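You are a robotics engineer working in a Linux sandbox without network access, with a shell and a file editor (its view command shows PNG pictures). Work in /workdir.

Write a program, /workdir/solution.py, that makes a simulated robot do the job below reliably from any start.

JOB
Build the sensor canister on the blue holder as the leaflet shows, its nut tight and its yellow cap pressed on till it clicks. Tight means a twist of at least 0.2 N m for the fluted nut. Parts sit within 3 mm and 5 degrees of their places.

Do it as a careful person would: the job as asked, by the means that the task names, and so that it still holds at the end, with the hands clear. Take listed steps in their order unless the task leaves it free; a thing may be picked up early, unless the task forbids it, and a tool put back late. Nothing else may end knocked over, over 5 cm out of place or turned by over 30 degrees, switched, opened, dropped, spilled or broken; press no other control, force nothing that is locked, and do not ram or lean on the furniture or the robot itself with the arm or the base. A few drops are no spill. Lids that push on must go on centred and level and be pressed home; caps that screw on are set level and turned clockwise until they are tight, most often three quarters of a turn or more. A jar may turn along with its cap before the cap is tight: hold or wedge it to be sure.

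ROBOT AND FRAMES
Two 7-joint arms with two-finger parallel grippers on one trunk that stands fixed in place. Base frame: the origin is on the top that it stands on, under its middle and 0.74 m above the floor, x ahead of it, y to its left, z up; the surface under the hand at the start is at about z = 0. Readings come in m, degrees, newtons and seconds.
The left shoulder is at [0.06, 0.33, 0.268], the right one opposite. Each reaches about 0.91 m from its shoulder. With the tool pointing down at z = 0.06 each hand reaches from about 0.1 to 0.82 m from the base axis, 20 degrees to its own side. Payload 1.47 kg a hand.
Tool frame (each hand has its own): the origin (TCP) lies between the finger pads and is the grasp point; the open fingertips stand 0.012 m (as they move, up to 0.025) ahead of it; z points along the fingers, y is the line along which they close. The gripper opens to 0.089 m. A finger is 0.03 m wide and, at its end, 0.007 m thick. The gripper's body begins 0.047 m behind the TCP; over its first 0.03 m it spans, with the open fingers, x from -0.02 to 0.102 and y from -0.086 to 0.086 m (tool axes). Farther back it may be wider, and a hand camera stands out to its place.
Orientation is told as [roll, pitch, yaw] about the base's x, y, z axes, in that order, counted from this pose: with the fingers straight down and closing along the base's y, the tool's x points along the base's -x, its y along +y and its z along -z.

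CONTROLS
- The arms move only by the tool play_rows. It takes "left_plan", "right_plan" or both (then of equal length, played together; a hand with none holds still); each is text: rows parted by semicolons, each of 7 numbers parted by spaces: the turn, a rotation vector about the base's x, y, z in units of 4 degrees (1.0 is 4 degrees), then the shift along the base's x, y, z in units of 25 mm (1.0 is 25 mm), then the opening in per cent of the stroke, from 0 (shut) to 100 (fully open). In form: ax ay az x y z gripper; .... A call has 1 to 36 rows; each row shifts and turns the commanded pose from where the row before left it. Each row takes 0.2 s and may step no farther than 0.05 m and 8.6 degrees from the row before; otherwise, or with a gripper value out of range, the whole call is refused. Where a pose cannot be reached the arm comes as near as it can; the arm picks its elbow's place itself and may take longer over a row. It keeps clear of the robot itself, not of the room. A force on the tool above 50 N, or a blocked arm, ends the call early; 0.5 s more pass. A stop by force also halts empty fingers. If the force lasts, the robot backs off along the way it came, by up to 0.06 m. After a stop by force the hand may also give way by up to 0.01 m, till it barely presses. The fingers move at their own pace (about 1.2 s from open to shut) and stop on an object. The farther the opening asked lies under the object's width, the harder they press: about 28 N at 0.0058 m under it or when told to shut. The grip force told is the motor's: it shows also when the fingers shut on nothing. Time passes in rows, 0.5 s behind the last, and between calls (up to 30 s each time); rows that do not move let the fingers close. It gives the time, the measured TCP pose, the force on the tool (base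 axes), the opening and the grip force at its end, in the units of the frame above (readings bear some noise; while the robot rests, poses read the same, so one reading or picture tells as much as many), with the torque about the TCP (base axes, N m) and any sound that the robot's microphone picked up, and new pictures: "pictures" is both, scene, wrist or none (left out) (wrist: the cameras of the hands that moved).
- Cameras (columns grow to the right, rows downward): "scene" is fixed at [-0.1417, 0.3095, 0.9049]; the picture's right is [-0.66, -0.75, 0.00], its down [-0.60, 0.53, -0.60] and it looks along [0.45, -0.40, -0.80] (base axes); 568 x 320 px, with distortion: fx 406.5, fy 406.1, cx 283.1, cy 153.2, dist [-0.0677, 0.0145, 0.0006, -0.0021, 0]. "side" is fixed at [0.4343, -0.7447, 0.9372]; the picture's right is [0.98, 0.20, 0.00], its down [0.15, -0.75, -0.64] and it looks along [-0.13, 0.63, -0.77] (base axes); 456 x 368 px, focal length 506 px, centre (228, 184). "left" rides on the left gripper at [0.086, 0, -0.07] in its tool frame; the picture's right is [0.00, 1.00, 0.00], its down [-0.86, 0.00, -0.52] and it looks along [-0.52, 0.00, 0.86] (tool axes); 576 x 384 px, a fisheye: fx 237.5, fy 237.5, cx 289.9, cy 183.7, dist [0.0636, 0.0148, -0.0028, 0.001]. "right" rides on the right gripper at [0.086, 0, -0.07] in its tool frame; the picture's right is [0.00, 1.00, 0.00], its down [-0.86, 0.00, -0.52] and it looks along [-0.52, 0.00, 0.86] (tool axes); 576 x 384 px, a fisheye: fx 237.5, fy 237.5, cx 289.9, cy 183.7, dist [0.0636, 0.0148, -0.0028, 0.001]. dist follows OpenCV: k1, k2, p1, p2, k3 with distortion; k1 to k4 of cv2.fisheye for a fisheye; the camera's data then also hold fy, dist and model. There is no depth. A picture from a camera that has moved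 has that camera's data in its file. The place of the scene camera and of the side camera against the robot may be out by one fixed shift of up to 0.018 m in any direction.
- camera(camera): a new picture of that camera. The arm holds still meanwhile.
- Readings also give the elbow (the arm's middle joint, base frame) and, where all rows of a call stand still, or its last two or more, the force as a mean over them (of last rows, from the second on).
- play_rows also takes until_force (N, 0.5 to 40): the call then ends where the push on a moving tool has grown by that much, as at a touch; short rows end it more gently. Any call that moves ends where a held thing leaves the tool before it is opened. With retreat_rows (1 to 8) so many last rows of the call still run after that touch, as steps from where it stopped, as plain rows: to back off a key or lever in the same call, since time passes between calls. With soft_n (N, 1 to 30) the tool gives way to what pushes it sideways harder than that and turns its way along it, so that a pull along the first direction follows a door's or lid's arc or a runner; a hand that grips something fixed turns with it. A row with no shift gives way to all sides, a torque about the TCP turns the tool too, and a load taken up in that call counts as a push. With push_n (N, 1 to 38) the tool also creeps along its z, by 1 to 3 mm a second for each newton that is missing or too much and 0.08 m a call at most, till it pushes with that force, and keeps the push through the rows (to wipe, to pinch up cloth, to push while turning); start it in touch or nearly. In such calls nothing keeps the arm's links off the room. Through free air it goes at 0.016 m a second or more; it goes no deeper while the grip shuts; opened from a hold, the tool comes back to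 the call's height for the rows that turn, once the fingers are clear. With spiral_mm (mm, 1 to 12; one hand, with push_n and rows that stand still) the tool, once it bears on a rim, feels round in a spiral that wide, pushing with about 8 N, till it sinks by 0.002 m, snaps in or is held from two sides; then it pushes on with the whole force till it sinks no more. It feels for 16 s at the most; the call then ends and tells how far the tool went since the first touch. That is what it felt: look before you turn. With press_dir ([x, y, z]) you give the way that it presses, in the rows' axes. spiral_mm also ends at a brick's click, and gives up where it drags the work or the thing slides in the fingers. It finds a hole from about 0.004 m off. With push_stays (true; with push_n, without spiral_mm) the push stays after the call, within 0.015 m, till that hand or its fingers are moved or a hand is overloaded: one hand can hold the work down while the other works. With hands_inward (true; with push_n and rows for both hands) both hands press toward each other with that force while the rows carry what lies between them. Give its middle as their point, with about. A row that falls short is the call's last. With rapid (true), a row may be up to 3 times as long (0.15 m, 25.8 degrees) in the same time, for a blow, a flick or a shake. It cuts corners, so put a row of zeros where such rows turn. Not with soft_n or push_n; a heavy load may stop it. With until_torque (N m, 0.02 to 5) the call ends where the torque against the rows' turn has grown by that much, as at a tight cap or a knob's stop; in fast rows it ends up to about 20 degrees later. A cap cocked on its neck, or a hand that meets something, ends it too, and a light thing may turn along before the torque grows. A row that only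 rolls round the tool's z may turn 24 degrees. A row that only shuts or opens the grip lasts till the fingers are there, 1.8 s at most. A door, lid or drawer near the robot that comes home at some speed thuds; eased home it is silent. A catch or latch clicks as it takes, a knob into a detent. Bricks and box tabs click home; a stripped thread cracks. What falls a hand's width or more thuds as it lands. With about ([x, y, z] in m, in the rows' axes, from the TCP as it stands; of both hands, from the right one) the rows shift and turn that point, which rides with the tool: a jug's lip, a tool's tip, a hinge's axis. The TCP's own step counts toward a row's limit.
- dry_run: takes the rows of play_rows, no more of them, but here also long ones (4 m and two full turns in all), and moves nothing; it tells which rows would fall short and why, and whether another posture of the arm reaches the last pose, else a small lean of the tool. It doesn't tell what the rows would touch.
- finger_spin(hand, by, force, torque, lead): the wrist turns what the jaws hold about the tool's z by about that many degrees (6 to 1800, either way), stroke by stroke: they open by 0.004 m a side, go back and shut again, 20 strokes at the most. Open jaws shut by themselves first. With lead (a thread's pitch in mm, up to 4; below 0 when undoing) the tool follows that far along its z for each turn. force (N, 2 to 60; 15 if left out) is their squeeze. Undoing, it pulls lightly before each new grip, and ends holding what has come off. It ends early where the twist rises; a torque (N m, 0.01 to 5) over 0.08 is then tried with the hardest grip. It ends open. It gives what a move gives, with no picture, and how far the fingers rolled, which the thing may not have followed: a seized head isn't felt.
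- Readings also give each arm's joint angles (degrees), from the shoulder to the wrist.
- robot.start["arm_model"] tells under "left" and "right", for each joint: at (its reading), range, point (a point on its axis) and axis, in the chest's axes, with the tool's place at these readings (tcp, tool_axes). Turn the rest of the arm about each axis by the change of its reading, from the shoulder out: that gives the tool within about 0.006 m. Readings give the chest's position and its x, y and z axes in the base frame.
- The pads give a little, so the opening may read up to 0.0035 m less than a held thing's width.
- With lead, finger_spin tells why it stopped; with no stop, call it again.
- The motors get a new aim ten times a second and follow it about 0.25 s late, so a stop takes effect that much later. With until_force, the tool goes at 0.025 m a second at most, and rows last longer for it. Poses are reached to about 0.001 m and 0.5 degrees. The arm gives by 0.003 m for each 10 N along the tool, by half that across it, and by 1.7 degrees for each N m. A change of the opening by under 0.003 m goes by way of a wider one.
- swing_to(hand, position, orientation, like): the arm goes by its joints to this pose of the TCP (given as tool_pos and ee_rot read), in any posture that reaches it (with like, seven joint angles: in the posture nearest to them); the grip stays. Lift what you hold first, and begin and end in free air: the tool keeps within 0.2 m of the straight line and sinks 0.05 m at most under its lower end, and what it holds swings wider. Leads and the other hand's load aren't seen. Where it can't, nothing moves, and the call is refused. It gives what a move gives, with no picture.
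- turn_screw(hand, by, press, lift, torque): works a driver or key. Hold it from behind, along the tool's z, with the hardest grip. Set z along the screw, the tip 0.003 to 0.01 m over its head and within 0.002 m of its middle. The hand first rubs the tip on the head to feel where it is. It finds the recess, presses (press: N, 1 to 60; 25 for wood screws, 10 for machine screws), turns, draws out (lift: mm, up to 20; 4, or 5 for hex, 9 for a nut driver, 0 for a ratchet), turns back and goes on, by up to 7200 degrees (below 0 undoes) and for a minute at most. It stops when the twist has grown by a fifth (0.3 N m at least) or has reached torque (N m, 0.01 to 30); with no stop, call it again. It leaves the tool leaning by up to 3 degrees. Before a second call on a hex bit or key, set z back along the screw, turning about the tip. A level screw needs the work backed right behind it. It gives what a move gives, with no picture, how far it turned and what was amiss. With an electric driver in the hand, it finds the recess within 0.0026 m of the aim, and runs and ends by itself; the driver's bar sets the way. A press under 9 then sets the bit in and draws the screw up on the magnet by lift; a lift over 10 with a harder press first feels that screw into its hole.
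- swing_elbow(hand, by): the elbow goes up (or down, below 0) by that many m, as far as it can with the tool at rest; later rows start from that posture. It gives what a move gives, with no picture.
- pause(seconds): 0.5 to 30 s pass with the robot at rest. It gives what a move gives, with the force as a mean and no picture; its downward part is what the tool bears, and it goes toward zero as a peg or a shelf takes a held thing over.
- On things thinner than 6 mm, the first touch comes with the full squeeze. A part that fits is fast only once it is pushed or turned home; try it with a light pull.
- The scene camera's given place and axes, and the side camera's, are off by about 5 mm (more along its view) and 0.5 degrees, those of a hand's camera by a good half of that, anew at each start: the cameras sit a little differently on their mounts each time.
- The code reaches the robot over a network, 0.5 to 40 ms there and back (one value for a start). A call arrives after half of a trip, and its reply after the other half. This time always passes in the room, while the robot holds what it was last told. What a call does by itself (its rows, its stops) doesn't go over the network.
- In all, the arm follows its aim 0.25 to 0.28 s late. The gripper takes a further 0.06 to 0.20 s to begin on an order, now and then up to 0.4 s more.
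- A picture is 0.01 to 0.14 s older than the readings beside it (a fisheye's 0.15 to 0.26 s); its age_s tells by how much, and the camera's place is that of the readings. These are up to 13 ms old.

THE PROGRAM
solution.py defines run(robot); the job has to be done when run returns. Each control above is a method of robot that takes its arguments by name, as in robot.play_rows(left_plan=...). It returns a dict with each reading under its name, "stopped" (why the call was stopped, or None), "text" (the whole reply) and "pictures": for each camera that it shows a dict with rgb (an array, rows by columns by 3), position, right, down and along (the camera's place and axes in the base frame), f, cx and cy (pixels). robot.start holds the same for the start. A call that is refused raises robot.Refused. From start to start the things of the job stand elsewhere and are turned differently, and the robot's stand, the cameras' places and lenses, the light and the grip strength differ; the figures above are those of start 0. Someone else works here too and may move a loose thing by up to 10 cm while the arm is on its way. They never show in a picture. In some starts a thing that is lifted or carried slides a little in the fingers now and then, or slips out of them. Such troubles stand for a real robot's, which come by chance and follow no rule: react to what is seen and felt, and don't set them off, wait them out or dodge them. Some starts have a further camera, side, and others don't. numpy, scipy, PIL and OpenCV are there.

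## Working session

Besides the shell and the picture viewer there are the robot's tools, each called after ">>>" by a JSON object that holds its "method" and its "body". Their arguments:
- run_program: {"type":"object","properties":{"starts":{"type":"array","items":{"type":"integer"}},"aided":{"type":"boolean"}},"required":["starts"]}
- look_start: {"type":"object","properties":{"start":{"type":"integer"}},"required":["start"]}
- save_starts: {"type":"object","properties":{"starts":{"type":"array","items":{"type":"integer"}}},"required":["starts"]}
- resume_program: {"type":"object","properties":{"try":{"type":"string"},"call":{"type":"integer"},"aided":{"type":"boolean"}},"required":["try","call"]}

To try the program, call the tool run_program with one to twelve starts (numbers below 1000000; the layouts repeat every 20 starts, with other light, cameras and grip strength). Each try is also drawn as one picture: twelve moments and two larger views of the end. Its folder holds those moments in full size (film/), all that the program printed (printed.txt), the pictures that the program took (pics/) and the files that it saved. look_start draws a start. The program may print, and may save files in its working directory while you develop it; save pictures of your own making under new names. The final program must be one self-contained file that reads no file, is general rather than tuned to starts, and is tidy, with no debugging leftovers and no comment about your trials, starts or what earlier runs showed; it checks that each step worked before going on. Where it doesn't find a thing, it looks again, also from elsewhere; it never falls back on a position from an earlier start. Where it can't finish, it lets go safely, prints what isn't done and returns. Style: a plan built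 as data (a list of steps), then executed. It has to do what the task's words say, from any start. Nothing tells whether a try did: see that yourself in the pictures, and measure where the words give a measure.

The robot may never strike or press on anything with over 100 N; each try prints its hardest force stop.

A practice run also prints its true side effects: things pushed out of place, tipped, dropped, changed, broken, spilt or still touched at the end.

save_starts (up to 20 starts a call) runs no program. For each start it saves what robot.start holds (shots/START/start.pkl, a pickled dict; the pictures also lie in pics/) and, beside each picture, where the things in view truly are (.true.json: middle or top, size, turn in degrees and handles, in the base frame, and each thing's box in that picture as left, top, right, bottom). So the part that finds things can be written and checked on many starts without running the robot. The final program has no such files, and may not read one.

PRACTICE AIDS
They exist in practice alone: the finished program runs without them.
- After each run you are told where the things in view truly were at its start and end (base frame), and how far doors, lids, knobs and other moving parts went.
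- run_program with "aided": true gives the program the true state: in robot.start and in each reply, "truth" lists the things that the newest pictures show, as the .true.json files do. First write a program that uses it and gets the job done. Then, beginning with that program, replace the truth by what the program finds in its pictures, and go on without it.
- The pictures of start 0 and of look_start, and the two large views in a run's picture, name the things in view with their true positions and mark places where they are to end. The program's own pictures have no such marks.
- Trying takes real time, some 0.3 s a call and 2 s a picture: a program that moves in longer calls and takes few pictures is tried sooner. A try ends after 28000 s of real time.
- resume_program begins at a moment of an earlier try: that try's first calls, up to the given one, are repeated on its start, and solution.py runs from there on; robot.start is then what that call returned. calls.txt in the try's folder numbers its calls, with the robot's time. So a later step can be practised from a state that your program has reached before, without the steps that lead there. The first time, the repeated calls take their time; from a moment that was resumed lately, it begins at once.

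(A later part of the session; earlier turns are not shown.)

```bash
cd /workdir && cat src/e_arm.py src/f_space.py src/g_scene.py
```

```text
# ---------------------------------------------------------------- the arms

STROKE = 0.089
MAX_ROWS = 36


class Chain:
    """An arm's kinematics."""

    LINK_RADII = vec(0.075, 0.075, 0.075, 0.06, 0.055, 0.045, 0.075)

    def __init__(self, model, chest):
        self.at, self.limits = np.array(model['at']), np.array(model['range'])
        self.points, self.axes = chest.world(model['point']), unit(np.array(model['axis'])) @ chest.R.T
        self.tool = chest @ Pose(vec(*model['tcp']), Rotation.from_matrix(np.transpose(model['tool_axes'])).as_matrix())
        self.shoulder = self.points[0]

    def forward(self, joints):
        """The tool's pose, a point on each joint's axis, and those axes."""
        frame, points, axes = Pose.upright(0, 0), [], []
        for point, axis, angle in zip(self.points, self.axes, joints - self.at):
            points.append(frame.world(point))
            axes.append(frame.R @ axis)
            rotation = turn(axis * angle)
            frame = frame @ Pose(point - rotation @ point, rotation)
        return frame @ self.tool, np.array(points), np.array(axes)

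    def solve(self, pose, near=None):
        """Joint angles for the pose, or None: near the given ones, else well inside their range with the elbow up."""
        upright = vec(bearing(pose.p - self.shoulder) * self.axes[0, 2], 0, 0, 110, 0, 70, 0)
        joints, free = np.array(upright if near is None else near), [0, 1, 3, 4, 5, 6]
        for _ in range(40):
            tool, points, axes = self.forward(joints)
            miss = np.r_[pose.p - tool.p, 0.3 * np.radians(turn_between(tool.R, pose.R))]
            if np.linalg.norm(miss) < 1e-4:
                if near is not None:
                    return joints
                joints[6] = wrap(joints[6])
                inside = (joints > self.limits[:, 0] + 6) & (joints < self.limits[:, 1] - 6)
                return joints if inside.all() and joints[3] > 25 and abs(joints[4]) < 110 else None
            jacobian = np.vstack([np.cross(axes, tool.p - points).T, 0.3 * axes.T])[:, free]
            step = np.degrees(jacobian.T @ np.linalg.solve(jacobian @ jacobian.T + 1e-4 * np.eye(6), miss))
            joints[free] += step * min(1, 25 / (np.abs(step[:5]).max() + 1e-9))
        return None

    def links(self, joints):
        """The tool's pose, and balls (x, y, z, radius) that cover the arm from its shoulder to its palm."""
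        tool, points, _ = self.forward(joints)
        knots = np.c_[np.vstack([points[[0, 2, 3, 4, 6]], tool.world([[0, 0, -0.16], [0.02, 0, -0.08]])]), self.LINK_RADII]
        return tool, np.vstack([np.linspace(a, b, n, endpoint=False)
                                for a, b, n in zip(knots, knots[1:], (5, 1, 8, 3, 2, 1))] + [knots[-1]])


class Arm:
    """One arm with its gripper and camera; readings is shared by both arms."""

    def __init__(self, robot, readings, name):
        self.robot, self.readings, self.name = robot, readings, name
        chest = Pose(vec(*readings['chest position']), np.transpose(readings['chest axes']))
        self.chain = Chain(readings['arm_model'][name], chest)
        self.lens = Lens(readings['pictures'][name])
        self.aim, self.opening, self.load = self.tool, STROKE, None

    def read(self, name):
        return np.array(self.readings[f'{self.name}_{name}'])

    @property
    def tool(self):
        return Pose(self.read('tool_pos'), Rotation.from_euler('xyz', self.read('ee_rot'), degrees=True).as_matrix() @ FINGERS_DOWN)

    @property
    def gap(self):
        return float(self.read('finger_gap'))

    @property
    def joints(self):
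        return self.read('joint angles')

    def call(self, control, goal, **arguments):
        """Runs a control that is to end at goal. Returns whether the hand got there."""
        reply = control(**arguments)
        self.readings.update(reply)
        tool = self.tool
        arrived = (not reply['stopped'] and np.linalg.norm(tool.p - goal.p) < 0.006
                   and np.linalg.norm(turn_between(tool.R, goal.R)) < 3)
        self.aim = goal if arrived else tool
        if self.load and self.gap < self.load.kind.width - 0.004:
            lost, self.load = self.load, None
            raise Trouble(f'the {lost.kind.name} slipped out of the fingers')
        return arrived

    def play(self, poses, **options):
        """Plays one row to each pose. Returns whether the hand got to the last."""
        for first in range(0, len(poses), MAX_ROWS):
            batch = poses[first:first + MAX_ROWS]
            rows = [[*turn_between(a.R, b.R) / 4, *(b.p - a.p) / 0.025, 100 * min(self.opening / STROKE, 1)]
                    for a, b in zip([self.aim] + batch, batch)]
            plan = ';'.join(' '.join(f'{value:.5f}' for value in row) for row in rows)
            if not self.call(self.robot.play_rows, batch[-1], **{f'{self.name}_plan': plan}, **options):
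                return False
        return True

    def way_to(self, goal, step, start=None, eased=False):
        """Poses along the straight way to goal, at most step and 8 degrees apart."""
        start = start or self.aim
        shift, rotation = goal.p - start.p, turn_between(start.R, goal.R)
        count = max(np.linalg.norm(shift) / step, np.linalg.norm(rotation) / 8) * (1.6 if eased else 1)
        shares = np.linspace(0, 1, int(count) + 2)[1:]
        return [Pose(start.p + s * shift, turn(s * rotation) @ start.R)
                for s in ((1 - np.cos(np.pi * shares)) / 2 if eased else shares)]

    def move(self, goal, step=0.04):
        """Moves straight through free air."""
        if not self.play(self.way_to(goal, step, eased=True)):
            raise Trouble(f'the {self.name} arm was stopped on its way')

    def feel(self, *legs, force=4.0):
        """Moves along legs (pose, step per row) until a touch. Returns whether there was one."""
        poses = []
        for goal, step in legs:
            poses += self.way_to(goal, step, poses[-1] if poses else None)
        return not self.play(poses, until_force=force)

    def swing(self, goal, joints):
        angles = Rotation.from_matrix(goal.R @ FINGERS_DOWN).as_euler('xyz', degrees=True)
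        if not self.call(self.robot.swing_to, goal, hand=self.name, position=goal.p.tolist(),
                         orientation=angles.tolist(), like=joints.tolist()):
            raise Trouble(f'the {self.name} arm was stopped on its way')

    def set_fingers(self, opening):
        self.opening = opening
        self.play([self.aim])

    def release(self, room=0.010):
        self.load = None
        self.set_fingers(self.gap + room)

    def look(self):
        """A picture of the hand's camera, taken once the arm has come to rest."""
        self.play([self.aim], pictures='wrist')
        return View(self.lens, self.readings['pictures'][self.name]['rgb'], self.tool, self.gap)


# ---------------------------------------------------------------- free space

MAP_LOW, MAP_STEP, MAP_SHAPE = vec(-0.3, -0.95), 0.002, (640, 880)
BALL = unit(np.array([p for p in grid(*[[-1.0, 0, 1]] * 3).reshape(-1, 3) if p.any()]))


def map_cells(points):
    return np.round((points[:, :2] - MAP_LOW) / MAP_STEP).astype(np.int32)


def height_map(blocks):
    """The heights of convex blocks, each given by points on it."""
    heights = np.zeros(MAP_SHAPE, np.float32)
    for points in sorted(blocks, key=lambda b: b[:, 2].max()):
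        cv2.fillConvexPoly(heights, cv2.convexHull(map_cells(points)[:, ::-1].copy()), points[:, 2].max())
    return heights


@lru_cache(32)
def hand_skin(gap_mm, spacing):
    """Points on the hand's surface, in the tool frame."""
    faces = []
    for low, high in hand_boxes(gap_mm * MM):
        points = grid(*(np.linspace(a, b, int((b - a) / spacing) + 2) for a, b in zip(low, high)))
        outer = np.ones(points.shape[:3], bool)
        outer[1:-1, 1:-1, 1:-1] = False
        faces.append(points[outer])
    return np.vstack(faces)


class Space:
    """What stands in the room, as a map of heights: straight above a free pose all is free."""

    def __init__(self, heights):
        self.heights, self.grown = heights, {}

    def clears(self, points, margin):
        if margin not in self.grown:
            size = 2 * round(margin / MAP_STEP) + 1
            self.grown[margin] = cv2.dilate(self.heights + np.float32(margin) * (self.heights > 0),
                                            cv2.getStructuringElement(cv2.MORPH_ELLIPSE, (size, size)))
        cells = map_cells(points).clip(0, np.subtract(MAP_SHAPE, 1))
        return bool((points[:, 2] > self.grown[margin][tuple(cells.T)]).all())

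    def clears_hand(self, tool, gap, margin):
        return self.clears(tool.world(hand_skin(round(gap / MM), 0.005 + margin / 2)), margin)

    def clears_links(self, balls, other_balls):
        """Whether an arm keeps off the room and off the other arm."""
        gaps = np.linalg.norm(balls[:, None, :3] - other_balls[:, :3], axis=-1) - balls[:, 3:] - other_balls[:, 3]
        outer = balls[4:-2]
        return gaps.min() > 0 and self.clears((outer[:, None, :3] + outer[:, None, 3:] * BALL).reshape(-1, 3), 0.012)


# ---------------------------------------------------------------- what is known of the table

LOOSE_KINDS = [FOOT, LID, DISC, DISC, BATTERY, BOARD, CAP, SPACER, NUT]
CLUTTER_LEVELS = vec(0.006, 0.012, 0.02, 0.03, 0.045, 0.06, 0.08, 0.1, 0.125, 0.15, 0.2, 0.25)


class Part:
    """A part at its pose; while it is held, grip is its pose in the tool's frame."""

    def __init__(self, kind, pose):
        self.kind, self.pose, self.grip, self.failed_grasps = kind, pose, None, []

    def blocks(self):
        return [self.pose.world(points) for points in self.kind.blocks()]


class Scene:
    """The fixtures, the loose parts and the parts built in so far."""

    def __init__(self, shoulders):
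        self.shoulders = shoulders
        self.holder = self.rack = self.leaflet = None
        self.loose, self.built = [], []
        self.fixtures = self.clutter = np.zeros(MAP_SHAPE, np.float32)

    def fixture_blocks(self):
        blocks = [self.holder.world(points) for points in HOLDER_BLOCKS]
        blocks += [self.rack.world(points) for points in RACK_BLOCKS]
        blocks += [drum(0.065, 0, 0.34) + (*shoulder[:2], 0) for shoulder in self.shoulders]
        blocks += [drum(0.06, 0, 0.13), drum(0.025, 0, 1.0) - (0.015, 0, 0)]
        if self.leaflet:
            half, (depth, _, height) = LEAFLET_WIDTH / 2 + 0.004, LEAFLET_SLOPE
            blocks += [self.leaflet.world(block((share * depth - 0.003, -half, 0), (depth, half, share * height + 0.004)))
                       for share in np.linspace(0, 1, 60)]
            wall = self.holder.local(self.leaflet.p)[0] + depth
            blocks.append(self.holder.world(block((wall, -2, 0), (2, 2, 2))))
        return blocks

    def map_clutter(self, views):
        """Maps the fixtures, and whatever else the views show on the table."""
        self.fixtures = height_map(self.fixture_blocks())
        known = np.maximum(self.fixtures, height_map([b for part in self.loose + self.built for b in part.blocks()]))
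        unknown = ndimage.distance_transform_edt(known[::2, ::2] == 0) * 2 * MAP_STEP > 0.02
        cells = np.argwhere(unknown)
        points = np.c_[MAP_LOW + cells * 2 * MAP_STEP, np.zeros(len(cells))]
        watched = sum(view.shows(points).astype(int) for view in views) >= 2
        heights = np.zeros(unknown.shape, np.float32)
        heights[tuple(cells[watched].T)] = clutter_heights(views, points[watched], CLUTTER_LEVELS)
        self.clutter = cv2.resize(cv2.morphologyEx(heights, cv2.MORPH_OPEN, None), MAP_SHAPE[::-1],
                                  interpolation=cv2.INTER_NEAREST)

    def space(self, without=(), clutter=True):
        parts = height_map([b for part in self.loose + self.built if part not in without for b in part.blocks()])
        return Space(np.maximum(np.maximum(self.fixtures, parts), self.clutter * clutter))

    def is_vacant(self, place, part=None):
        """Whether no other known thing stands at this place."""
        taken = any(flat_distance(place, other.pose.p) < 0.025 for other in self.loose if other is not part)
        cell = map_cells(place[None])[0].clip(0, np.subtract(MAP_SHAPE, 1))
        return not taken and self.fixtures[tuple(cell)] == 0
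```

```bash
cd /workdir && cat src/h_pilot.py src/i_job.py; cat tmp/hooks.py
```

```text
# ---------------------------------------------------------------- planning moves

TRAVEL_HEIGHTS = (0.22, 0.25, 0.29, 0.33, 0.38, 0.43)
YAWS = range(0, 360, 15)
TILTS = (0, -8, 8, -16, 16, -24, 24, -32, 32)
Grasp = namedtuple('Grasp', 'arm tool opening')


def raised(pose, height):
    return pose.shifted(UP * max(0.0, height - pose.p[2]))


def levels_above(pose):
    return [raised(pose, height) for height in sorted({max(height, pose.p[2]) for height in TRAVEL_HEIGHTS})]


def pinches(part):
    """Ways to pinch an upright round part: their cost, and the tool's pose with the fingers' lower corners low."""
    kind = part.kind
    room = (ROD_LENGTH if kind is FOOT else kind.height) - kind.pinch
    for tilt, offset in product(TILTS[:1] if kind is FOOT else TILTS, (0, -0.008, 0.008)):
        rise = (0.015 + np.sign(tilt) * offset) * np.sin(np.radians(abs(tilt)))
        if room - rise < 0.0035:
            continue
        for yaw in YAWS:
            rotation = attitude(yaw, tilt)
            place = part.pose.p + UP * (kind.pinch + rise) - rotation @ vec(offset, 0, tip_reach(kind.width))
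            yield 0.6 * (tilt != 0) + abs(tilt) / 16 + 0.5 * (offset != 0) + rise / room, Pose(place, rotation)


def stave_grip(side):
    """A stave's pose in the tool's frame: held by a top corner with the hand leaning 30 degrees along its width."""
    rotation = attitude(90 * side, -30).T
    up, outward = rotation[:, 2], -side * rotation[:, 1]
    corner = vec(0.015, 0, tip_reach(STAVE.width))
    return Pose(corner + up * (0.014 - STAVE_LENGTH) - outward * 0.0046, rotation)


class Pilot:
    """Chooses postures and ways that keep both arms off the room and off each other."""

    def __init__(self, arms, scene):
        self.arms, self.scene, self.active = arms, scene, arms[-1]

    def other(self, arm):
        return self.arms[1 - self.arms.index(arm)]

    def posture(self, arm, tool, space):
        """Joint angles that reach the pose with the links in the clear, or None."""
        joints = arm.chain.solve(tool)
        x, y, _ = self.other(arm).chain.shoulder
        post = np.array([(x, y, z, 0.07) for z in np.arange(0.05, 0.55, 0.05)])
        return joints if joints is not None and space.clears_links(arm.chain.links(joints)[1], post) else None

    def choose(self, options, space):
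        """The best option (cost, arm, tool poses, anything) that is in reach, or None.

        To the cost come a change of arms, a long swing, and an elbow that is stretched or folded."""
        best, lowest, postures = None, np.inf, {}
        for option in sorted(options, key=lambda option: option[0]):
            cost, arm, tools = option[:3]
            cost += 0.5 * (arm is not self.active)
            for tool in tools:
                key = arm.name, tool.p.tobytes(), tool.R.tobytes()
                if cost < lowest - 0.1 and key not in postures:
                    postures[key] = self.posture(arm, tool, space)
                joints = postures.get(key)
                if joints is None:
                    break
                cost += max(0, abs(joints[3] - 125) - 40) / 40 + np.abs(joints - arm.joints).max() / 500 / len(tools)
            else:
                if cost < lowest:
                    best, lowest = option, cost
        return best

    @staticmethod
    def squeeze(space, tool, width):
        """The cost of the hand's nearness to things at this pose and the opening to use there, or None."""
        fit = None
        for cost, room, margin in ((2.5, 0.008, 0.003), (0.7, 0.012, 0.006), (0, 0.014, 0.012)):
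            if not space.clears_hand(tool, width + room, margin):
                break
            fit = cost, width + room
        return fit

    def grasp_round(self, part):
        for clutter in (True, False):
            space, options = self.scene.space([part], clutter), []
            for cost, tool in pinches(part):
                fit = self.squeeze(space, tool, part.kind.width)
                for arm in self.arms if fit else ():
                    failed = sum(grasp.arm is arm and np.linalg.norm(turn_between(grasp.tool.R, tool.R)) < 20
                                 for grasp in part.failed_grasps)
                    if 0.12 < flat_distance(tool.p, arm.chain.shoulder) < 0.75:
                        options.append((cost + fit[0] + 4 * failed, arm, [tool, raised(tool, TRAVEL_HEIGHTS[1])], fit[1]))
            best = self.choose(options, space)
            if best:
                return Grasp(best[1], best[2][0], best[3])
        raise Trouble(f'no hand can get at the {part.kind.name}')

    def grasp_stave(self, staves, seats):
        """The farthest stave that can be brought to one of the seats, the grasp for it and that seat."""
        def order(stave):
            return len(stave.failed_grasps), -min(flat_distance(stave.pose.p, arm.chain.shoulder) for arm in self.arms)

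        for stave in sorted(staves, key=order):
            space, options = self.scene.space([stave], clutter=False), []
            for side in (1, -1):
                tool = stave.pose @ stave_grip(side).inverse()
                fit = self.squeeze(space, tool, STAVE.width)
                for arm, seat in product(self.arms, seats if fit else ()):
                    placed = seat @ stave_grip(side).inverse()
                    tools = [tool, raised(tool, TRAVEL_HEIGHTS[1]), placed, raised(placed, TRAVEL_HEIGHTS[2])]
                    options.append((fit[0], arm, tools, seat))
            best = self.choose(options, space)
            if best:
                return stave, Grasp(best[1], best[2][0], STAVE.width + 0.011), best[3]
        raise Trouble('no hand can get at a stave')

    def placing(self, arm, seats):
        """Of these poses for the held part, the one that the arm reaches best."""
        space = self.scene.space(self.scene.built, clutter=False)
        options = [(0, arm, [tool, raised(tool, TRAVEL_HEIGHTS[2])], seat) for seat in seats
                   for tool in [seat @ arm.load.grip.inverse()] if space.clears_hand(tool, arm.gap + 0.01, 0.003)]
        best = self.choose(options, space)
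        if not best:
            raise Trouble(f'the {arm.load.kind.name} cannot be brought to its place in this grip')
        return best[3]

    @staticmethod
    def sweep(arm, first, last, space, avoid):
        """The balls that the arm sweeps between two postures, or None if it would come too near something."""
        hand = hand_skin(round(max(arm.gap, arm.opening) / MM), 0.012)
        if arm.load:
            hand = np.vstack([hand, arm.load.grip.world(np.vstack(arm.load.kind.blocks()))])
        count = int(np.abs((last - first) * (2, 2, 1, 2, 1, 1, 0.5)).max() / 4) + 2
        swept, off = [], False
        for index, joints in enumerate(np.linspace(first, last, count)):
            tool, balls = arm.chain.links(joints)
            margin = 0.02 if 5 < index < count - 6 else 0.004
            clear = space.clears_links(balls, avoid)
            if off and not clear or not space.clears(tool.world(hand) - UP * (0.02 - margin), margin):
                return None
            off |= clear
            swept.append(balls)
        return np.vstack(swept) if off else None

    def way(self, arm, goal, space, avoid):
        """The lowest swing from above the hand to above goal: both ends, the last joints and the balls swept."""
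        starts = [(pose, arm.chain.solve(pose, arm.joints)) for pose in levels_above(arm.aim)]
        ends = [(pose, arm.chain.solve(pose)) for pose in levels_above(goal)]
        for (start, first), (end, last) in sorted(product(starts, ends), key=lambda pair: sum(e[0].p[2] ** 2 for e in pair)):
            swept = None if first is None or last is None else self.sweep(arm, first, last, space, avoid)
            if swept is not None:
                return start, end, last, swept
        return None

    def follow(self, arm, start, end, joints):
        if start.p[2] > arm.aim.p[2] + 0.002:
            arm.move(start)
        arm.swing(end, joints)

    def make_way(self, arm, needed, space):
        """Parks the arm away from the balls that the other one needs, unless it is so already."""
        def room(balls):
            return (np.linalg.norm(balls[3:, None, :3] - needed[:, :3], axis=-1) - balls[3:, 3:] - needed[:, 3]).min()

        if room(arm.chain.links(arm.joints)[1]) > 0.04:
            return
        parks = []
        for azimuth in range(-75, 76, 15):
            for radius in (0.27, 0.34, 0.42):
                tool = Pose(arm.chain.shoulder * (1, 1, 0) + about_z(azimuth) @ vec(radius, 0, 0.3), attitude(azimuth + 180))
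                joints = self.posture(arm, tool, space)
                if joints is not None and space.clears_hand(tool, arm.gap, 0.02):
                    parks.append((room(arm.chain.links(joints)[1]), tool))
        other = self.other(arm)
        for _, tool in sorted(parks, key=lambda park: -park[0]):
            way = self.way(arm, tool, space, other.chain.links(other.joints)[1])
            if way:
                return self.follow(arm, *way[:3])
        raise Trouble(f'the {arm.name} arm cannot make way')

    def approach(self, arm, goal, opening=None):
        """Brings the hand to a free pose straight above goal; empty fingers take the opening by the next row."""
        if opening:
            arm.opening = opening
            if arm.gap > opening + 0.015:
                arm.play([arm.aim])
        space, nothing = self.scene.space(), np.array([[0, 0, 9.0, 0]])
        way, final = self.way(arm, goal, space, nothing), arm.chain.solve(goal)
        if not way or final is None:
            raise Trouble(f'the {arm.name} arm finds no way')
        self.make_way(self.other(arm), np.vstack([way[3], arm.chain.links(final)[1]]), space)
        self.follow(arm, *way[:3])
        self.active = arm


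# ---------------------------------------------------------------- the job

SURVEY = [(1, 0.47, -0.46, 20), (1, 0.30, -0.58, 15), (0, 0.33, -0.03, 20), (0, 0.32, 0.20, 10),
          (1, 0.47, -0.22, 25), (1, 0.25, -0.10, 10)]
FOOT_SEAT, STAVE_SEAT, STAVE_CIRCLE = 0.006, 0.018, 0.0255
ROD_TOP = FOOT_SEAT + ROD_LENGTH
PALM_ROOM = 0.043
THREAD_START, NUT_SEAT, CAP_SEAT = 0.141, 0.134, 0.155
NUT_TWIST = 0.32
FAST, SLOW = 0.005, 0.0012


def camera_over(arm, point, tilt, swivel=0):
    """The tool's pose that puts the camera at the point, on the side of the arm's base unless swivelled."""
    rotation = attitude(bearing(point - arm.chain.shoulder) + 180 + swivel, tilt)
    return Pose(point - rotation @ CAMERA_MOUNT.p, rotation)


class Job:
    def __init__(self, robot):
        self.robot, readings = robot, dict(robot.start)
        self.arms = [Arm(robot, readings, name) for name in ('left', 'right')]
        self.scene = Scene([arm.chain.shoulder for arm in self.arms])
        self.pilot = Pilot(self.arms, self.scene)

    # ------------------------------------------------------------ looking

    def survey(self):
        scene, views = self.scene, []
        for index, x, y, tilt in SURVEY:
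            arm = self.arms[index]
            tool = camera_over(arm, vec(x, y, 0.43), tilt)
            arm.swing(tool, arm.chain.solve(tool))
            views.append(arm.look())
        for arm in self.arms:
            sight_fingers([view for view in views if view.lens is arm.lens])
        holder = find_holder(views)
        rack = holder and find_rack(views, holder)
        if not rack:
            raise Trouble('the holder or the rack is not to be seen')
        scene.holder, scene.rack = calibrate(views, [(holder_edges, holder), (rack_edges, rack)])
        scene.leaflet = find_leaflet(views, scene.holder)
        scene.loose = [Part(STAVE, scene.rack @ Pose.upright(*place, 180)) for place in RACK_PLACES]
        scene.fixtures = height_map(scene.fixture_blocks())
        self.note_parts(views, LOOSE_KINDS)
        scene.map_clutter(views)
        for arm in self.arms[::-1]:
            for swivel in (75, -75):
                tool = camera_over(arm, scene.holder.p + UP * 0.3, 0, swivel)
                self.pilot.approach(arm, tool)
                views.append(arm.look())
        marks = [part for part in scene.loose if part.kind not in (STAVE, FOOT)]
        scene.holder, scene.rack, *poses = calibrate(views, [(holder_edges, scene.holder), (rack_edges, scene.rack)]
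                                                     + [(part.kind.edges, part.pose) for part in marks])
        for part, pose in zip(marks, poses):
            part.pose = pose
        for part, place in zip(scene.loose, RACK_PLACES):
            part.pose = scene.rack @ Pose.upright(*place, 180)

    def note_parts(self, views, kinds, *region):
        """Adds the likeliest upright parts of these kinds to the loose ones."""
        wanted = list(kinds)
        found = [(score, kind, pose) for kind in {kind.name: kind for kind in kinds}.values()
                 for score, pose in find_round(views, kind, *region)]
        for score, kind, pose in sorted(found, key=lambda candidate: -candidate[0]):
            if score > 0.3 and kind in wanted and self.scene.is_vacant(pose.p):
                wanted.remove(kind)
                self.scene.loose.append(Part(kind, pose))

    def look_round(self):
        """Pictures of the whole table."""
        views = []
        for index, x, y, tilt in SURVEY:
            arm = self.arms[index]
            self.pilot.approach(arm, camera_over(arm, vec(x, y, 0.43), tilt))
            views.append(arm.look())
        return views

    def loose_part(self, kind):
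        for attempt in range(2):
            parts = [part for part in self.scene.loose if part.kind is kind]
            if parts:
                return parts[0]
            if not attempt:
                self.note_parts(self.look_round(), [kind])
        raise Trouble(f'the {kind.name} is not to be found')

    def sight(self, part, view, reach):
        """Corrects a loose part's pose from the view. Returns whether it is still about where it was."""
        yaws = range(0, 60, 5) if part.kind is FOOT else [0]
        pose = best_pose([view], part.kind.edges, *part.pose.p[:2], yaws, reach, 0.001)
        if likeness([view], part.kind, pose) > 0.3:
            part.pose = pose
            return True
        self.scene.loose.remove(part)
        self.note_parts([view], [part.kind], part.pose.p[:2] - 0.14, part.pose.p[:2] + 0.14)
        return False

    # ------------------------------------------------------------ taking and letting go

    def take(self, part, grasp):
        """Lowers the open hand onto the part and shuts it."""
        arm = grasp.arm
        if arm.feel((grasp.tool, FAST)):
            part.failed_grasps.append(grasp)
            raise Trouble(f'the fingers met something beside the {part.kind.name}')
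        arm.set_fingers(0)
        if not -0.0035 < arm.gap - part.kind.width < 0.002:
            part.failed_grasps.append(grasp)
            arm.set_fingers(grasp.opening)
            raise Trouble(f'the fingers missed the {part.kind.name}')
        grip = arm.tool.inverse() @ part.pose
        part.grip, arm.load = Pose(grip.p * (1, 0, 1), grip.R), part
        self.scene.loose.remove(part)

    def fetch(self, kind):
        """Picks up a round part. Returns the arm that holds it."""
        for _ in range(4):
            part = self.loose_part(kind)
            arm, tool, opening = self.pilot.grasp_round(part)
            grip = Pose(-part.pose.p, np.eye(3)) @ tool
            self.pilot.approach(arm, tool, opening)
            if not self.sight(part, arm.look(), 0.007):
                continue
            if kind is not FOOT:
                arm.move(grip.shifted(part.pose.p + UP * (kind.height - kind.pinch + 0.02)))
                if not self.sight(part, arm.look(), 0.002):
                    continue
            arm.move(Pose(np.r_[grip.p[:2] + part.pose.p[:2], arm.aim.p[2]], grip.R))
            self.take(part, Grasp(arm, grip.shifted(part.pose.p), opening))
            return arm
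        raise Trouble(f'the {kind.name} cannot be got hold of')

    def leave(self, arm, seat, room=0.010):
        """Lets the held part go as built in, draws the hand up and returns a picture of it."""
        part = arm.load
        arm.release(room)
        part.pose = seat
        self.scene.built.append(part)
        arm.move(raised(arm.aim, TRAVEL_HEIGHTS[0]))
        return arm.look()

    @staticmethod
    def tool_for(arm, pose, lift=0.0):
        """The tool's pose that puts the held part at this pose, lifted by so much."""
        return pose.shifted(UP * lift) @ arm.load.grip.inverse()

    @staticmethod
    def held_pose(arm):
        return arm.tool @ arm.load.grip

    def feel_in(self, arm, seat, entry, force=4.0):
        """Lowers the held part through an opening at the height entry down to its seat. Returns how far above it ends."""
        def at(height):
            return self.tool_for(arm, seat, height - seat.p[2])

        bottom = seat.p[2]
        marks = [(entry + 0.004, FAST), (max(entry - 0.004, bottom), SLOW), (min(entry - 0.004, bottom + 0.004), FAST), (bottom - 0.004, SLOW)]
        arm.feel(*[(at(height), step) for height, step in marks if height >= bottom or step is SLOW], force=force)
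        return self.held_pose(arm).p[2] - bottom

    # ------------------------------------------------------------ steps

    @property
    def foot(self):
        return self.scene.built[0].pose

    def on_rod(self, height, yaw=0):
        return Pose.upright(*self.foot.p[:2], height, yaw)

    def set_foot(self):
        arm, holder = self.fetch(FOOT), self.scene.holder
        seat = self.pilot.placing(arm, [holder @ Pose.upright(0, 0, FOOT_SEAT, yaw) for yaw in range(0, 360, 60)])
        self.pilot.approach(arm, self.tool_for(arm, seat))
        arm.move(self.tool_for(arm, seat, 0.022))
        view = arm.look()
        arm.load.grip = view.tool.inverse() @ fit_upright([view], FOOT.edges, self.held_pose(arm), turns=True)
        arm.move(self.tool_for(arm, seat, 0.016))
        if self.feel_in(arm, seat, HOLDER_TOP) > 0.0025:
            raise Trouble('the foot does not go into the pocket')
        view = self.leave(arm, self.held_pose(arm), 0.018)
        self.scene.built[0].pose = fit_upright([view], FOOT.edges, Pose.upright(*self.foot.p[:2], FOOT_SEAT, self.foot.yaw), turns=True)

    def bring_over_rod(self, kind):
        """Fetches a part and holds it over the rod. Returns the arm and the part's yaw."""
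        arm = self.fetch(kind)
        yaw = self.pilot.placing(arm, [self.on_rod(ROD_TOP, yaw) for yaw in YAWS]).yaw
        self.pilot.approach(arm, self.tool_for(arm, self.on_rod(ROD_TOP + 0.035, yaw)))
        arm.look()
        return arm, yaw

    def thread_ring(self, kind, height):
        arm, yaw = self.bring_over_rod(kind)
        entry = self.tool_for(arm, self.on_rod(ROD_TOP, yaw))
        depth = entry.p[2] - ROD_TOP + PALM_ROOM
        if arm.feel((entry.shifted(UP * 0.004), FAST), (entry.shifted(-UP * 0.004), SLOW), (entry.shifted(-UP * depth), FAST)):
            raise Trouble(f'the {kind.name} does not go over the rod')
        self.leave(arm, self.on_rod(height, yaw))

    def set_stave(self):
        slots = [self.foot @ Pose.upright(0, 0, STAVE_SEAT - FOOT_SEAT, yaw) @ Pose.upright(STAVE_CIRCLE, 0)
                 for yaw in range(0, 360, 60)]
        free = [slot for slot in slots
                if not any(flat_distance(slot.p, part.pose.p) < 0.01 for part in self.scene.built)]
        stave, grasp, seat = self.pilot.grasp_stave([part for part in self.scene.loose if part.kind is STAVE], free)
        arm = grasp.arm
        self.pilot.approach(arm, grasp.tool, grasp.opening)
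        arm.look()
        arm.move(grasp.tool.shifted(UP * 0.025))
        arm.look()
        self.take(stave, grasp)
        self.pilot.approach(arm, self.tool_for(arm, seat))
        arm.look()
        arm.move(self.tool_for(arm, seat, 0.026), 0.025)
        arm.look()
        if self.feel_in(arm, seat, FOOT_SEAT + FOOT.height) > 0.003:
            raise Trouble('the stave does not go into its slot')
        self.leave(arm, seat, 0.005)

    def set_lid(self, height):
        arm, yaw = self.bring_over_rod(LID)
        seat = self.on_rod(height, yaw)
        entry = self.tool_for(arm, self.on_rod(ROD_TOP, yaw))
        if arm.feel((entry.shifted(UP * 0.004), FAST), (entry.shifted(-UP * 0.004), SLOW)):
            raise Trouble('the lid does not go over the rod')
        if self.feel_in(arm, seat, STAVE_SEAT + STAVE_LENGTH, 8) > 0.002:
            raise Trouble('the lid does not go over the staves')
        self.leave(arm, seat)

    def set_nut(self):
        arm, yaw = self.bring_over_rod(NUT)
        if self.feel_in(arm, self.on_rod(THREAD_START, yaw), ROD_TOP) > 0.004:
            raise Trouble('the nut does not go over the rod')
        self.leave(arm, self.on_rod(THREAD_START, yaw))

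    def tighten_nut(self):
        arm, nut = self.pilot.active, self.scene.built[-1]
        start = bearing(nut.pose.p - arm.chain.shoulder) + 180 + 160
        tool = Pose(self.on_rod(NUT_SEAT + 0.0085 + tip_reach(NUT.width)).p, attitude(start))
        self.pilot.approach(arm, tool, NUT.width + 0.008)
        arm.move(tool.shifted(UP * 0.025))
        if arm.feel((tool, FAST)):
            raise Trouble('the fingers met something beside the nut')
        stroke = [Pose(tool.p, attitude(start - angle)) for angle in np.linspace(0, 320, 15)]
        for _ in range(8):
            arm.set_fingers(0)
            tight = not arm.play(stroke[1:], until_torque=0.1)
            arm.set_fingers(NUT.width + 0.008)
            if tight:
                break
            arm.play(stroke[-2::-1])
        arm.move(Pose(tool.p, arm.aim.R))
        arm.play(arm.way_to(stroke[7], 0.01))
        arm.call(self.robot.finger_spin, arm.aim, hand=arm.name, by=360, force=20, torque=NUT_TWIST, lead=1.2)
        arm.aim, arm.opening = arm.tool, NUT.width + 0.010
        nut.pose = self.on_rod(NUT_SEAT)
        arm.set_fingers(NUT.width + 0.012)
        arm.move(raised(arm.aim, TRAVEL_HEIGHTS[0]))
        arm.look()

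    def press_cap(self):
        arm, yaw = self.bring_over_rod(CAP)
        seat = self.on_rod(CAP_SEAT, yaw)
        arm.feel((self.tool_for(arm, seat, 0.012), FAST), (self.tool_for(arm, seat, -0.012), SLOW), force=16)
        self.leave(arm, seat)

    def stand_clear(self):
        for arm in self.arms:
            if arm.load is None:
                arm.move(raised(arm.aim, TRAVEL_HEIGHTS[2]))


Step = namedtuple('Step', 'title action arguments', defaults=[()])

PLAN = [
    Step('find the holder, the rack and the parts', Job.survey),
    Step('set the foot into the holder', Job.set_foot),
    Step('thread on the first ballast disc', Job.thread_ring, (DISC, 0.034)),
    Step('thread on the second ballast disc', Job.thread_ring, (DISC, 0.046)),
    Step('thread on the spacer', Job.thread_ring, (SPACER, 0.058)),
    Step('thread on the battery', Job.thread_ring, (BATTERY, 0.068)),
    Step('thread on the logger board', Job.thread_ring, (BOARD, 0.082)),
    *(Step(f'set stave {number}, pads outward', Job.set_stave) for number in range(1, 7)),
    Step('put the lid on', Job.set_lid, (0.111,)),
    Step('put the nut on', Job.set_nut),
    Step('tighten the nut', Job.tighten_nut),
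    Step('press the cap on', Job.press_cap),
    Step('stand clear', Job.stand_clear),
]


def run(robot):
    job = Job(robot)
    for index, step in enumerate(PLAN):
        for attempt in range(3):
            try:
                step.action(job, *step.arguments)
                break
            except (Trouble, robot.Refused) as trouble:
                print(f'{step.title}: {trouble}')
                if any(arm.load for arm in job.arms):
                    return
        else:
            print('Not done:', '; '.join(step.title for step in PLAN[index:]))
            return


# ---- dev hooks
import sys as _sys, pickle as _pk, time as _tm
_LOG = open('log.txt', 'w', buffering=1); _T0 = _tm.time(); _N = [0]; _JOB = []; _STEP = ['']
def _log(*a): print(*a, file=_LOG)
def _where():
    f = _sys._getframe(2); names = []
    while f and f.f_code.co_name != 'run':
        if f.f_code.co_name not in ('play', 'call', '_look', 'look', '_step', '_w'): names.append(f.f_code.co_name)
        f = f.f_back
    return '/'.join(names[::-1])
def _r(v, k=1000, n=1): return ' '.join('%.*f' % (n, x * k) for x in np.ravel(v))
_call0 = Arm.call
def _call(self, control, goal, **kw):
    try: return _call0(self, control, goal, **kw)
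    except self.robot.Refused as e: _log('REFUSED', _where(), e); raise
    finally:
        R = self.readings; t = self.tool; _N[0] += 1
        extra = [x for x in R['text'].split('\n') if x and not x.startswith(('left_', 'right_', 'chest', 't:', 'left joints', 'right joints', 'truth'))]
        _log(f"#{_N[0]} t{R['t']:.1f} w{_tm.time() - _T0:.0f} {self.name[0]} {_where()} p {_r(t.p)} err {_r(t.p - goal.p)} | {_r(turn_between(goal.R, t.R), 1)} F {_r(self.read('force'), 1)} Tz {self.read('torque')[2]:.2f} gap {self.gap * 1000:.1f} J {_r(self.joints, 1, 0)}", *[x[:260] for x in extra])
Arm.call = _call
_look0 = Arm.look
def _look(self):
    v = _look0(self); R = self.readings; job = _JOB[0]; sc = job.scene
    P = lambda p: p and (p.p, p.R)
    d = dict(rgb=cv2.imencode('.png', R['pictures'][self.name]['rgb'])[1], hand=self.name, tool=P(v.tool), gap=v.gap, error=self.lens.error, truth=R.get('truth'), where=_where(), step=_STEP[0],
             lens={k: R['pictures'][self.name][k] for k in ('f', 'fy', 'cx', 'cy', 'dist')}, load=self.load and (self.load.kind.name, P(self.load.grip)),
             holder=P(sc.holder), rack=P(sc.rack), leaflet=P(sc.leaflet), loose=[(p.kind.name, P(p.pose)) for p in sc.loose], built=[(p.kind.name, P(p.pose)) for p in sc.built])
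    _pk.dump(d, open('v%03d.pkl' % _N[0], 'wb'))
    if self.load and R.get('truth'):
        mid = (v.tool @ self.load.grip).world(UP * {'foot': 0.0785, 'stave': 0.05}.get(self.load.kind.name, getattr(self.load.kind, 'height', 0) / 2))
        t = min(R['truth'], key=lambda t: np.linalg.norm(mid - t['centre']))
        _log('   held', t['name'], 'truth-belief (tool axes)', _r((t['centre'] - mid) @ v.tool.R), 'tilt', t.get('tilt'), 'yaw', t.get('yaw'), round((v.tool @ self.load.grip).yaw, 1))
    return v
Arm.look = _look
_init0 = Job.__init__
def _init(self, robot): _init0(self, robot); _JOB.append(self)
Job.__init__ = _init
def _wrap(step):
    def _step(job, *a):
        _STEP[0] = step.title; _log('==', step.title, 'cpu %.0f' % _tm.process_time())
        try: return step.action(job, *a)
        except BaseException as e: _log('!!', repr(e)); raise
        finally:
            if step.action is Job.survey:
                sc = job.scene; np.savez_compressed('maps.npz', clutter=sc.clutter, fixtures=sc.fixtures)
                _log('   mounts', *[_r(a.lens.error, 1, 2) + ' |' for a in job.arms], 'holder', sc.holder and (_r(sc.holder.p), round(sc.holder.yaw, 2)), [(p.kind.name, _r(p.pose.p[:2])) for p in sc.loose])
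    return step._replace(action=_step)
PLAN[:] = [_wrap(s) for s in PLAN]
def _trace(name):
    f = globals()[name]
    def _w(*a, **k):
        r = f(*a, **k)
        if 'find_round' not in _where(): _log('   ', name, _where(), np.round(r, 2) if not isinstance(r, Pose) else (_r(r.p), round(r.yaw, 1)))
        return r
    globals()[name] = _w
for _n in ('likeness',): _trace(_n)
```

```bash
cd /workdir && ls runs/015_start0 | head -20; for s in 0 9 5 18 13; do echo "--- $s"; tail -n 7 runs/015_start$s/log.txt | cut -c1-330; done; cat tmp/dev.py; cat tmp/mock.py
```

```text
calls.txt
film
film.png
log.txt
maps.npz
pics
printed.txt
solution.py
v002.pkl
v004.pkl
v006.pkl
v008.pkl
v010.pkl
v012.pkl
v014.pkl
v016.pkl
v019.pkl
v021.pkl
v024.pkl
v031.pkl
--- 0
#111 t211.8 w558 l set_stave p 451.3 -195.8 143.9 err -0.2 0.0 -0.3 | 0.0 0.1 -0.3 F 0.7 0.3 -0.5 Tz -0.01 gap 17.8 J 47 28 3 102 36 32 112
#112 t213.4 w566 l set_stave/take/feel p 451.0 -196.2 118.9 err -0.5 -0.4 -0.3 | 0.0 0.1 -0.3 F 0.1 -0.5 0.0 Tz 0.01 gap 17.8 J 47 30 4 102 37 29 110
#113 t214.5 w571 l set_stave/take/set_fingers p 451.0 -196.3 118.9 err -0.5 -0.5 -0.3 | 0.0 0.1 -0.3 F 0.3 0.1 -0.5 Tz -0.02 gap 7.0 J 47 30 4 102 37 29 110
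#114 t216.2 w578 l set_stave/approach/follow/move p 450.2 -195.3 220.1 err -1.3 0.5 0.1 | 0.0 0.0 -0.1 F -0.2 0.8 -0.5 Tz 0.03 gap 7.2 J 49 22 0 99 30 40 119
REFUSED set_stave/approach/follow/swing it found no way there; nothing moved
#115 t216.2 w579 l set_stave/approach/follow/swing p 450.2 -195.3 220.1 err 109.2 -124.9 0.1 | 0.0 -0.1 -60.0 F -0.2 0.8 -0.5 Tz 0.03 gap 7.2 J 49 22 0 99 30 40 119
!! Refused('it found no way there; nothing moved')
--- 9
#111 t216.4 w555 l set_stave p 401.0 -244.7 143.7 err -0.7 1.2 -0.5 | 0.0 -0.1 0.1 F 0.9 0.7 0.5 Tz -0.01 gap 17.7 J 56 29 1 101 33 28 120
#112 t218.0 w560 l set_stave/take/feel p 401.5 -245.2 119.0 err -0.2 0.7 -0.2 | 0.0 -0.0 0.1 F -0.1 -0.9 0.3 Tz -0.04 gap 17.7 J 55 32 3 101 35 26 118
#113 t219.5 w567 l set_stave/take/set_fingers p 401.5 -245.2 119.0 err -0.2 0.7 -0.2 | 0.0 -0.0 0.1 F 0.5 0.2 -1.2 Tz 0.02 gap 7.2 J 55 32 3 101 35 26 118
#114 t221.4 w574 l set_stave/approach/follow/move p 401.3 -245.7 221.2 err -0.4 0.2 1.2 | 0.0 -0.0 0.1 F -0.1 0.1 -0.1 Tz -0.02 gap 7.2 J 57 23 -2 97 28 38 127
REFUSED set_stave/approach/follow/swing it found no way there; nothing moved
#115 t221.4 w575 l set_stave/approach/follow/swing p 401.3 -245.7 221.2 err 111.7 -125.9 -28.8 | -0.0 0.0 -59.8 F -0.1 0.1 -0.1 Tz -0.02 gap 7.2 J 57 23 -2 97 28 38 127
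!! Refused('it found no way there; nothing moved')
--- 5
REFUSED set_foot/fetch/approach/follow/swing it found no way there; nothing moved
#25 t64.3 w148 l set_foot/fetch/approach/follow/swing p 485.0 -141.8 230.0 err 374.3 58.6 10.0 | -0.1 -0.1 -160.4 F 0.7 0.1 1.2 Tz -0.02 gap 22.3 J 45 34 4 70 -2 76 -81
!! Refused('it found no way there; nothing moved')
== set the foot into the holder cpu 25
REFUSED set_foot/fetch/approach/follow/swing it found no way there; nothing moved
#26 t64.3 w149 l set_foot/fetch/approach/follow/swing p 485.0 -141.8 230.0 err 374.3 58.6 10.0 | -0.1 -0.1 -160.4 F 0.7 0.1 1.2 Tz -0.02 gap 22.3 J 45 34 4 70 -2 76 -81
!! Refused('it found no way there; nothing moved')
--- 18
REFUSED thread_ring/bring_over_rod/fetch/approach/follow/swing it found no way there; nothing moved
#52 t114.3 w264 l thread_ring/bring_over_rod/fetch/approach/follow/swing p 358.1 -136.4 220.0 err 279.1 73.2 -0.0 | 31.1 8.2 147.3 F 0.2 0.1 -0.8 Tz -0.02 gap 46.1 J 54 16 4 98 -1 66 -122
!! Refused('it found no way there; nothing moved')
== thread on the second ballast disc cpu 29
REFUSED thread_ring/bring_over_rod/fetch/approach/follow/swing it found no way there; nothing moved
#53 t114.3 w267 l thread_ring/bring_over_rod/fetch/approach/follow/swing p 358.1 -136.4 220.0 err 279.1 73.2 -0.0 | 31.1 8.2 147.3 F 0.2 0.1 -0.8 Tz -0.02 gap 46.1 J 54 16 4 98 -1 66 -122
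!! Refused('it found no way there; nothing moved')
--- 13
#258 t464.6 w1158 r thread_ring/bring_over_rod/fetch/approach/follow/swing p 403.3 -267.3 219.5 err 0.6 -0.1 -0.5 | -0.0 -0.1 -0.1 F 0.6 -0.2 0.2 Tz 0.01 gap 32.2 J 10 -17 -1 134 3 70 -158
#259 t465.4 w1160 r thread_ring/bring_over_rod/fetch p 403.1 -267.1 219.6 err 0.4 0.1 -0.4 | -0.1 -0.1 -0.1 F 0.3 0.6 0.6 Tz -0.02 gap 32.2 J 10 -17 -1 134 3 70 -158
    likeness thread_ring/bring_over_rod/fetch/sight 0.83
#260 t467.4 w1163 r thread_ring/bring_over_rod/fetch/move p 402.7 -267.1 56.8 err 0.4 0.4 -0.1 | -0.1 -0.1 -0.1 F -0.1 -0.1 0.8 Tz -0.03 gap 32.2 J 11 1 -2 147 5 39 -160
#261 t468.2 w1165 r thread_ring/bring_over_rod/fetch p 402.5 -267.2 56.9 err 0.2 0.3 0.0 | -0.1 -0.1 -0.1 F 0.3 -0.3 0.0 Tz 0.02 gap 32.2 J 11 1 -2 147 5 39 -160
    likeness thread_ring/bring_over_rod/fetch/sight 0.0
!! Trouble('the spacer cannot be got hold of')
import sys,glob,pickle,os,time
for _f in sorted(glob.glob('/workdir/src/*.py')): exec(compile(open(_f).read(),_f,'exec'))
np.set_printoptions(precision=2,suppress=True,linewidth=200)
def tool_of(l,h): return Pose(np.array(l[h+'_tool_pos']),Rotation.from_euler('xyz',l[h+'_ee_rot'],degrees=True).as_matrix()@FINGERS_DOWN)
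RUNS={int(d.split('start')[-1]):d for d in sorted(glob.glob('/workdir/runs/01[23]_start*'))}
NAMES='R1 L1 L2 R2 R3 RN0 RN1 RN2 LN0 LN1 LN2'.split()
def load_survey(n,mode='tool'):
    s=pickle.load(open(f'/workdir/shots/{n}/start.pkl','rb'))
    lens={h:Lens(s['pictures'][h]) for h in ('left','right')}
    V={}
    for k in NAMES:
        p,l=pickle.load(open(f'{RUNS[n]}/{k}.pkl','rb')); h='right' if k[0]=='R' else 'left'
        t=tool_of(l,h)
        if mode=='cam': t=Pose(p['position'],Rotation.from_matrix(np.array([p[k] for k in ('right','down','along')]).T).as_matrix())@CAMERA_MOUNT.inverse()
        V[k]=View(lens[h],p['rgb'],t,l[h+'_finger_gap']); V[k].rgb=p['rgb']
    T,H,a=pickle.load(open(f'{RUNS[n]}/truth.pkl','rb'))
    return V,lens,T,Pose.upright(H[0],H[1],0,np.degrees(a))
def show(ims,cols=None,f='/workdir/tmp/v.png'):
    ims=[i if i.dtype==np.uint8 else np.clip(i*255,0,255).astype(np.uint8) for i in ims]
    ims=[i if i.ndim==3 else np.dstack([i]*3) for i in ims]; cols=cols or len(ims)
    H=max(i.shape[0] for i in ims); W=max(i.shape[1] for i in ims)
    ims=[cv2.copyMakeBorder(np.ascontiguousarray(i),0,H-i.shape[0],0,W-i.shape[1],0) for i in ims]
    while len(ims)%cols: ims.append(ims[0]*0)
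    cv2.imwrite(f,np.vstack([np.hstack(ims[i:i+cols]) for i in range(0,len(ims),cols)])[...,::-1])
def crop(v,X,pts=None,half=40,scale=4,label='',gamma=1):
    c=v.project(np.array(X,float)).round().astype(int)
    M=np.array([[scale,0,(half-c[0])*scale],[0,scale,(half-c[1])*scale]],float)
    im=cv2.warpAffine(v.rgb,M,(int(2*half*scale),int(2*half*scale)),flags=cv2.INTER_CUBIC)
    if gamma!=1: im=(255*(im/255.)**(1/gamma)).astype(np.uint8)
    if pts is not None:
        if isinstance(pts,Edges): pts=pts.points[pts.weights>0]
        for u in (v.project(pts)-c+half)*scale: cv2.circle(im,(int(round(u[0])),int(round(u[1]))),1 if scale>5 else 0,(255,0,255),-1)
    cv2.putText(im,label,(3,12),0,0.4,(255,255,0)); return im
KINDS={'canister foot':FOOT,'ballast disc':DISC,'nylon spacer':SPACER,'ring battery':BATTERY,'logger board':BOARD,'canister lid':LID,'fluted nut':NUT,'marker cap':CAP}
def load_cal(n,f='cal0'):
    V,lens,T,H=load_survey(n); C=pickle.load(open(f'/workdir/tmp/{f}.pkl','rb'))[n]
    for h in lens: lens[h].correct(C[h])
    return V,lens,T,H
def marks(T,H,foot=False):
    return [(holder_edges,H)]+[(KINDS[t['name']].edges,Pose.upright(*t['centre'][:2])) for t in T if t['name'] in KINDS and (foot or 'foot' not in t['name'])]
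X4={'left':[3.01,-2.16,1.22,-0.39,0.24,0.06],'right':[-2.38,-1.38,5.94,0.17,0.21,0.07]}
def load_view(f,h,lens=None,err=None):
    p,l=pickle.load(open(f,'rb'))
    if lens is None: lens=Lens(p); lens.correct(X4[h] if err is None else err)
    v=View(lens,p['rgb'],tool_of(l,h),l[h+'_finger_gap']); v.rgb=p['rgb']; v.l=l; return v
FAR=NAMES[:5]
KN={k.name:k for k in LOOSE_KINDS+[STAVE]}
def lv(run,k,lens=None):
    d=pickle.load(open(glob.glob(f'/workdir/runs/{run}/v{k:03d}.pkl')[0],'rb')); rgb=cv2.imdecode(d['rgb'],1)
    if lens is None: lens=Lens(d['lens']); lens.correct(d['error'])
    v=View(lens,rgb,Pose(*d['tool']),d['gap']); v.rgb=rgb; v.d=d; v.T=d['truth']
    v.built=[Part(KN[k],Pose(*p[:2])) for k,p in d['built']]; v.loose=[Part(KN[k],Pose(*p[:2])) for k,p in d['loose']]
    v.holder=d['holder'] and Pose(*d['holder']); v.rack=d['rack'] and Pose(*d['rack'])
    v.kind,v.grip=(KN[d['load'][0]],Pose(*d['load'][1])) if d['load'] else (None,None)
    v.held=v.grip and v.tool@v.grip
    return v
def idx(run,where='',step=''):
    out=[]
    for l in open(f'/workdir/runs/{run}/log.txt'):
        if l.startswith('=='): st=l
        if l.startswith('#'):
            k=int(l.split()[0][1:]); w=l.split()[4]
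            if os.path.exists(f'/workdir/runs/{run}/v{k:03d}.pkl') and w.endswith(where) and step in st and k not in out: out.append(k)
    return out
exec(open('/workdir/tmp/dev.py').read())
SC=pickle.load(open('/workdir/tmp/scenes.pkl','rb'))
KN={k.name:k for k in LOOSE_KINDS+[STAVE]}
class Fake:
    class Refused(Exception): pass
    def __init__(s,n):
        s.start=pickle.load(open(f'/workdir/shots/{n}/start.pkl','rb')); s.t=0; s.log=[]
    def put(s,h,pose,q):
        return {h+'_tool_pos':pose.p,h+'_ee_rot':Rotation.from_matrix(pose.R@FINGERS_DOWN).as_euler('xyz',degrees=True),h+'_joint angles':q,'stopped':None,'text':'heard: snap'}
    def arm(s,h): return [a for a in s.job.arms if a.name==h][0]
    def swing_to(s,hand,position,orientation,like):
        a=s.arm(hand); s.t+=1.5+np.abs(a.joints-like).max()/70
        if s.job.pilot.active is not a: s.log.append('~'+hand[0])
        return s.put(hand,Pose(np.array(position),Rotation.from_euler('xyz',orientation,degrees=True).as_matrix()@FINGERS_DOWN),np.array(like))
    def finger_spin(s,hand,**k): s.t+=30; return {'stopped':'the twist at the wrist rose to the torque asked for'}
    def play_rows(s,left_plan=None,right_plan=None,**k):
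        h='left' if left_plan else 'right'; a=s.arm(h); p=a.aim; q=a.joints
        rows=np.array([r.split() for r in (left_plan or right_plan).split(';')],float); s.t+=0.5+0.2*len(rows)
        for r in rows:
            assert np.linalg.norm(r[3:6])<=2 and np.linalg.norm(r[:3])<=(6 if not r[3:6].any() else 2.15),r
            p=Pose(p.p+r[3:6]*0.025,turn(r[:3]*4)@p.R); q=a.chain.solve(p,q)
            assert q is not None and (np.abs(q[6])<175),(p,q)
        out=s.put(h,p,q); g=rows[-1,6]/100*STROKE
        if g==0: g=a.load.kind.width if a.load else min(s.job.scene.loose+s.job.scene.built[-1:],key=lambda t:flat_distance(t.pose.p,p.p)).kind.width
        out[h+'_finger_gap']=g
        if 'until_torque' in k and s.t%7<1.5: out['stopped']='torque'
        return out
def survey(job):
    d=SC[job.robot.n]; sc=job.scene
    for index,x,y,tilt in SURVEY:
        arm=job.arms[index]; tool=camera_over(arm,vec(x,y,0.43),tilt); arm.swing(tool,arm.chain.solve(tool))
    sc.holder,sc.rack,sc.leaflet=(Pose(*d[k]) for k in ('holder','rack','leaflet')); sc.loose=[Part(KN[k],Pose(*p)) for k,p in d['loose']]
    sc.fixtures=height_map(sc.fixture_blocks()); sc.clutter=d['clutter'].astype(np.float32)
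    for arm in job.arms[::-1]:
        for swivel in (75,-75): job.pilot.approach(arm,camera_over(arm,sc.holder.p+UP*0.3,0,swivel))
    job.robot.log.clear()
PLAN[0]=PLAN[0]._replace(action=survey)
class FV:
    def __init__(s,a): s.tool=a.tool
Arm.look=lambda a:(a.play([a.aim]),FV(a))[1]
Job.sight=lambda *a:True
fit_upright=lambda v,m,p,**k:p
_take=Job.take
def take(job,part,grasp):
    tilt=np.degrees(np.arcsin(grasp.tool.R[2,0]))
    job.robot.log.append(f"{grasp.arm.name[0].upper()}{part.kind.name.split()[-1][:3]}"+(f"{tilt:+.0f}" if abs(tilt)>1 and part.kind is not STAVE else '')+('' if part.kind is STAVE else {14:'',12:"'",8:'!'}[round((grasp.opening-part.kind.width)*1000)])); _take(job,part,grasp)
Job.take=take
_i=Job.__init__
def init(job,robot): _i(job,robot); robot.job=job
Job.__init__=init
if os.path.exists('/workdir/tmp/mock2.py'): exec(open('/workdir/tmp/mock2.py').read())
_p=print
def print(*a): _p(" ".join(map(str,a))[:150])
for n in map(int,sys.argv[1:]) if len(sys.argv)>1 else range(20):
    r=Fake(n); r.n=n; t0=time.time(); run(r); print(n,'sim %.0f cpu %.1f'%(r.t,time.time()-t0),' '.join(r.log))
```

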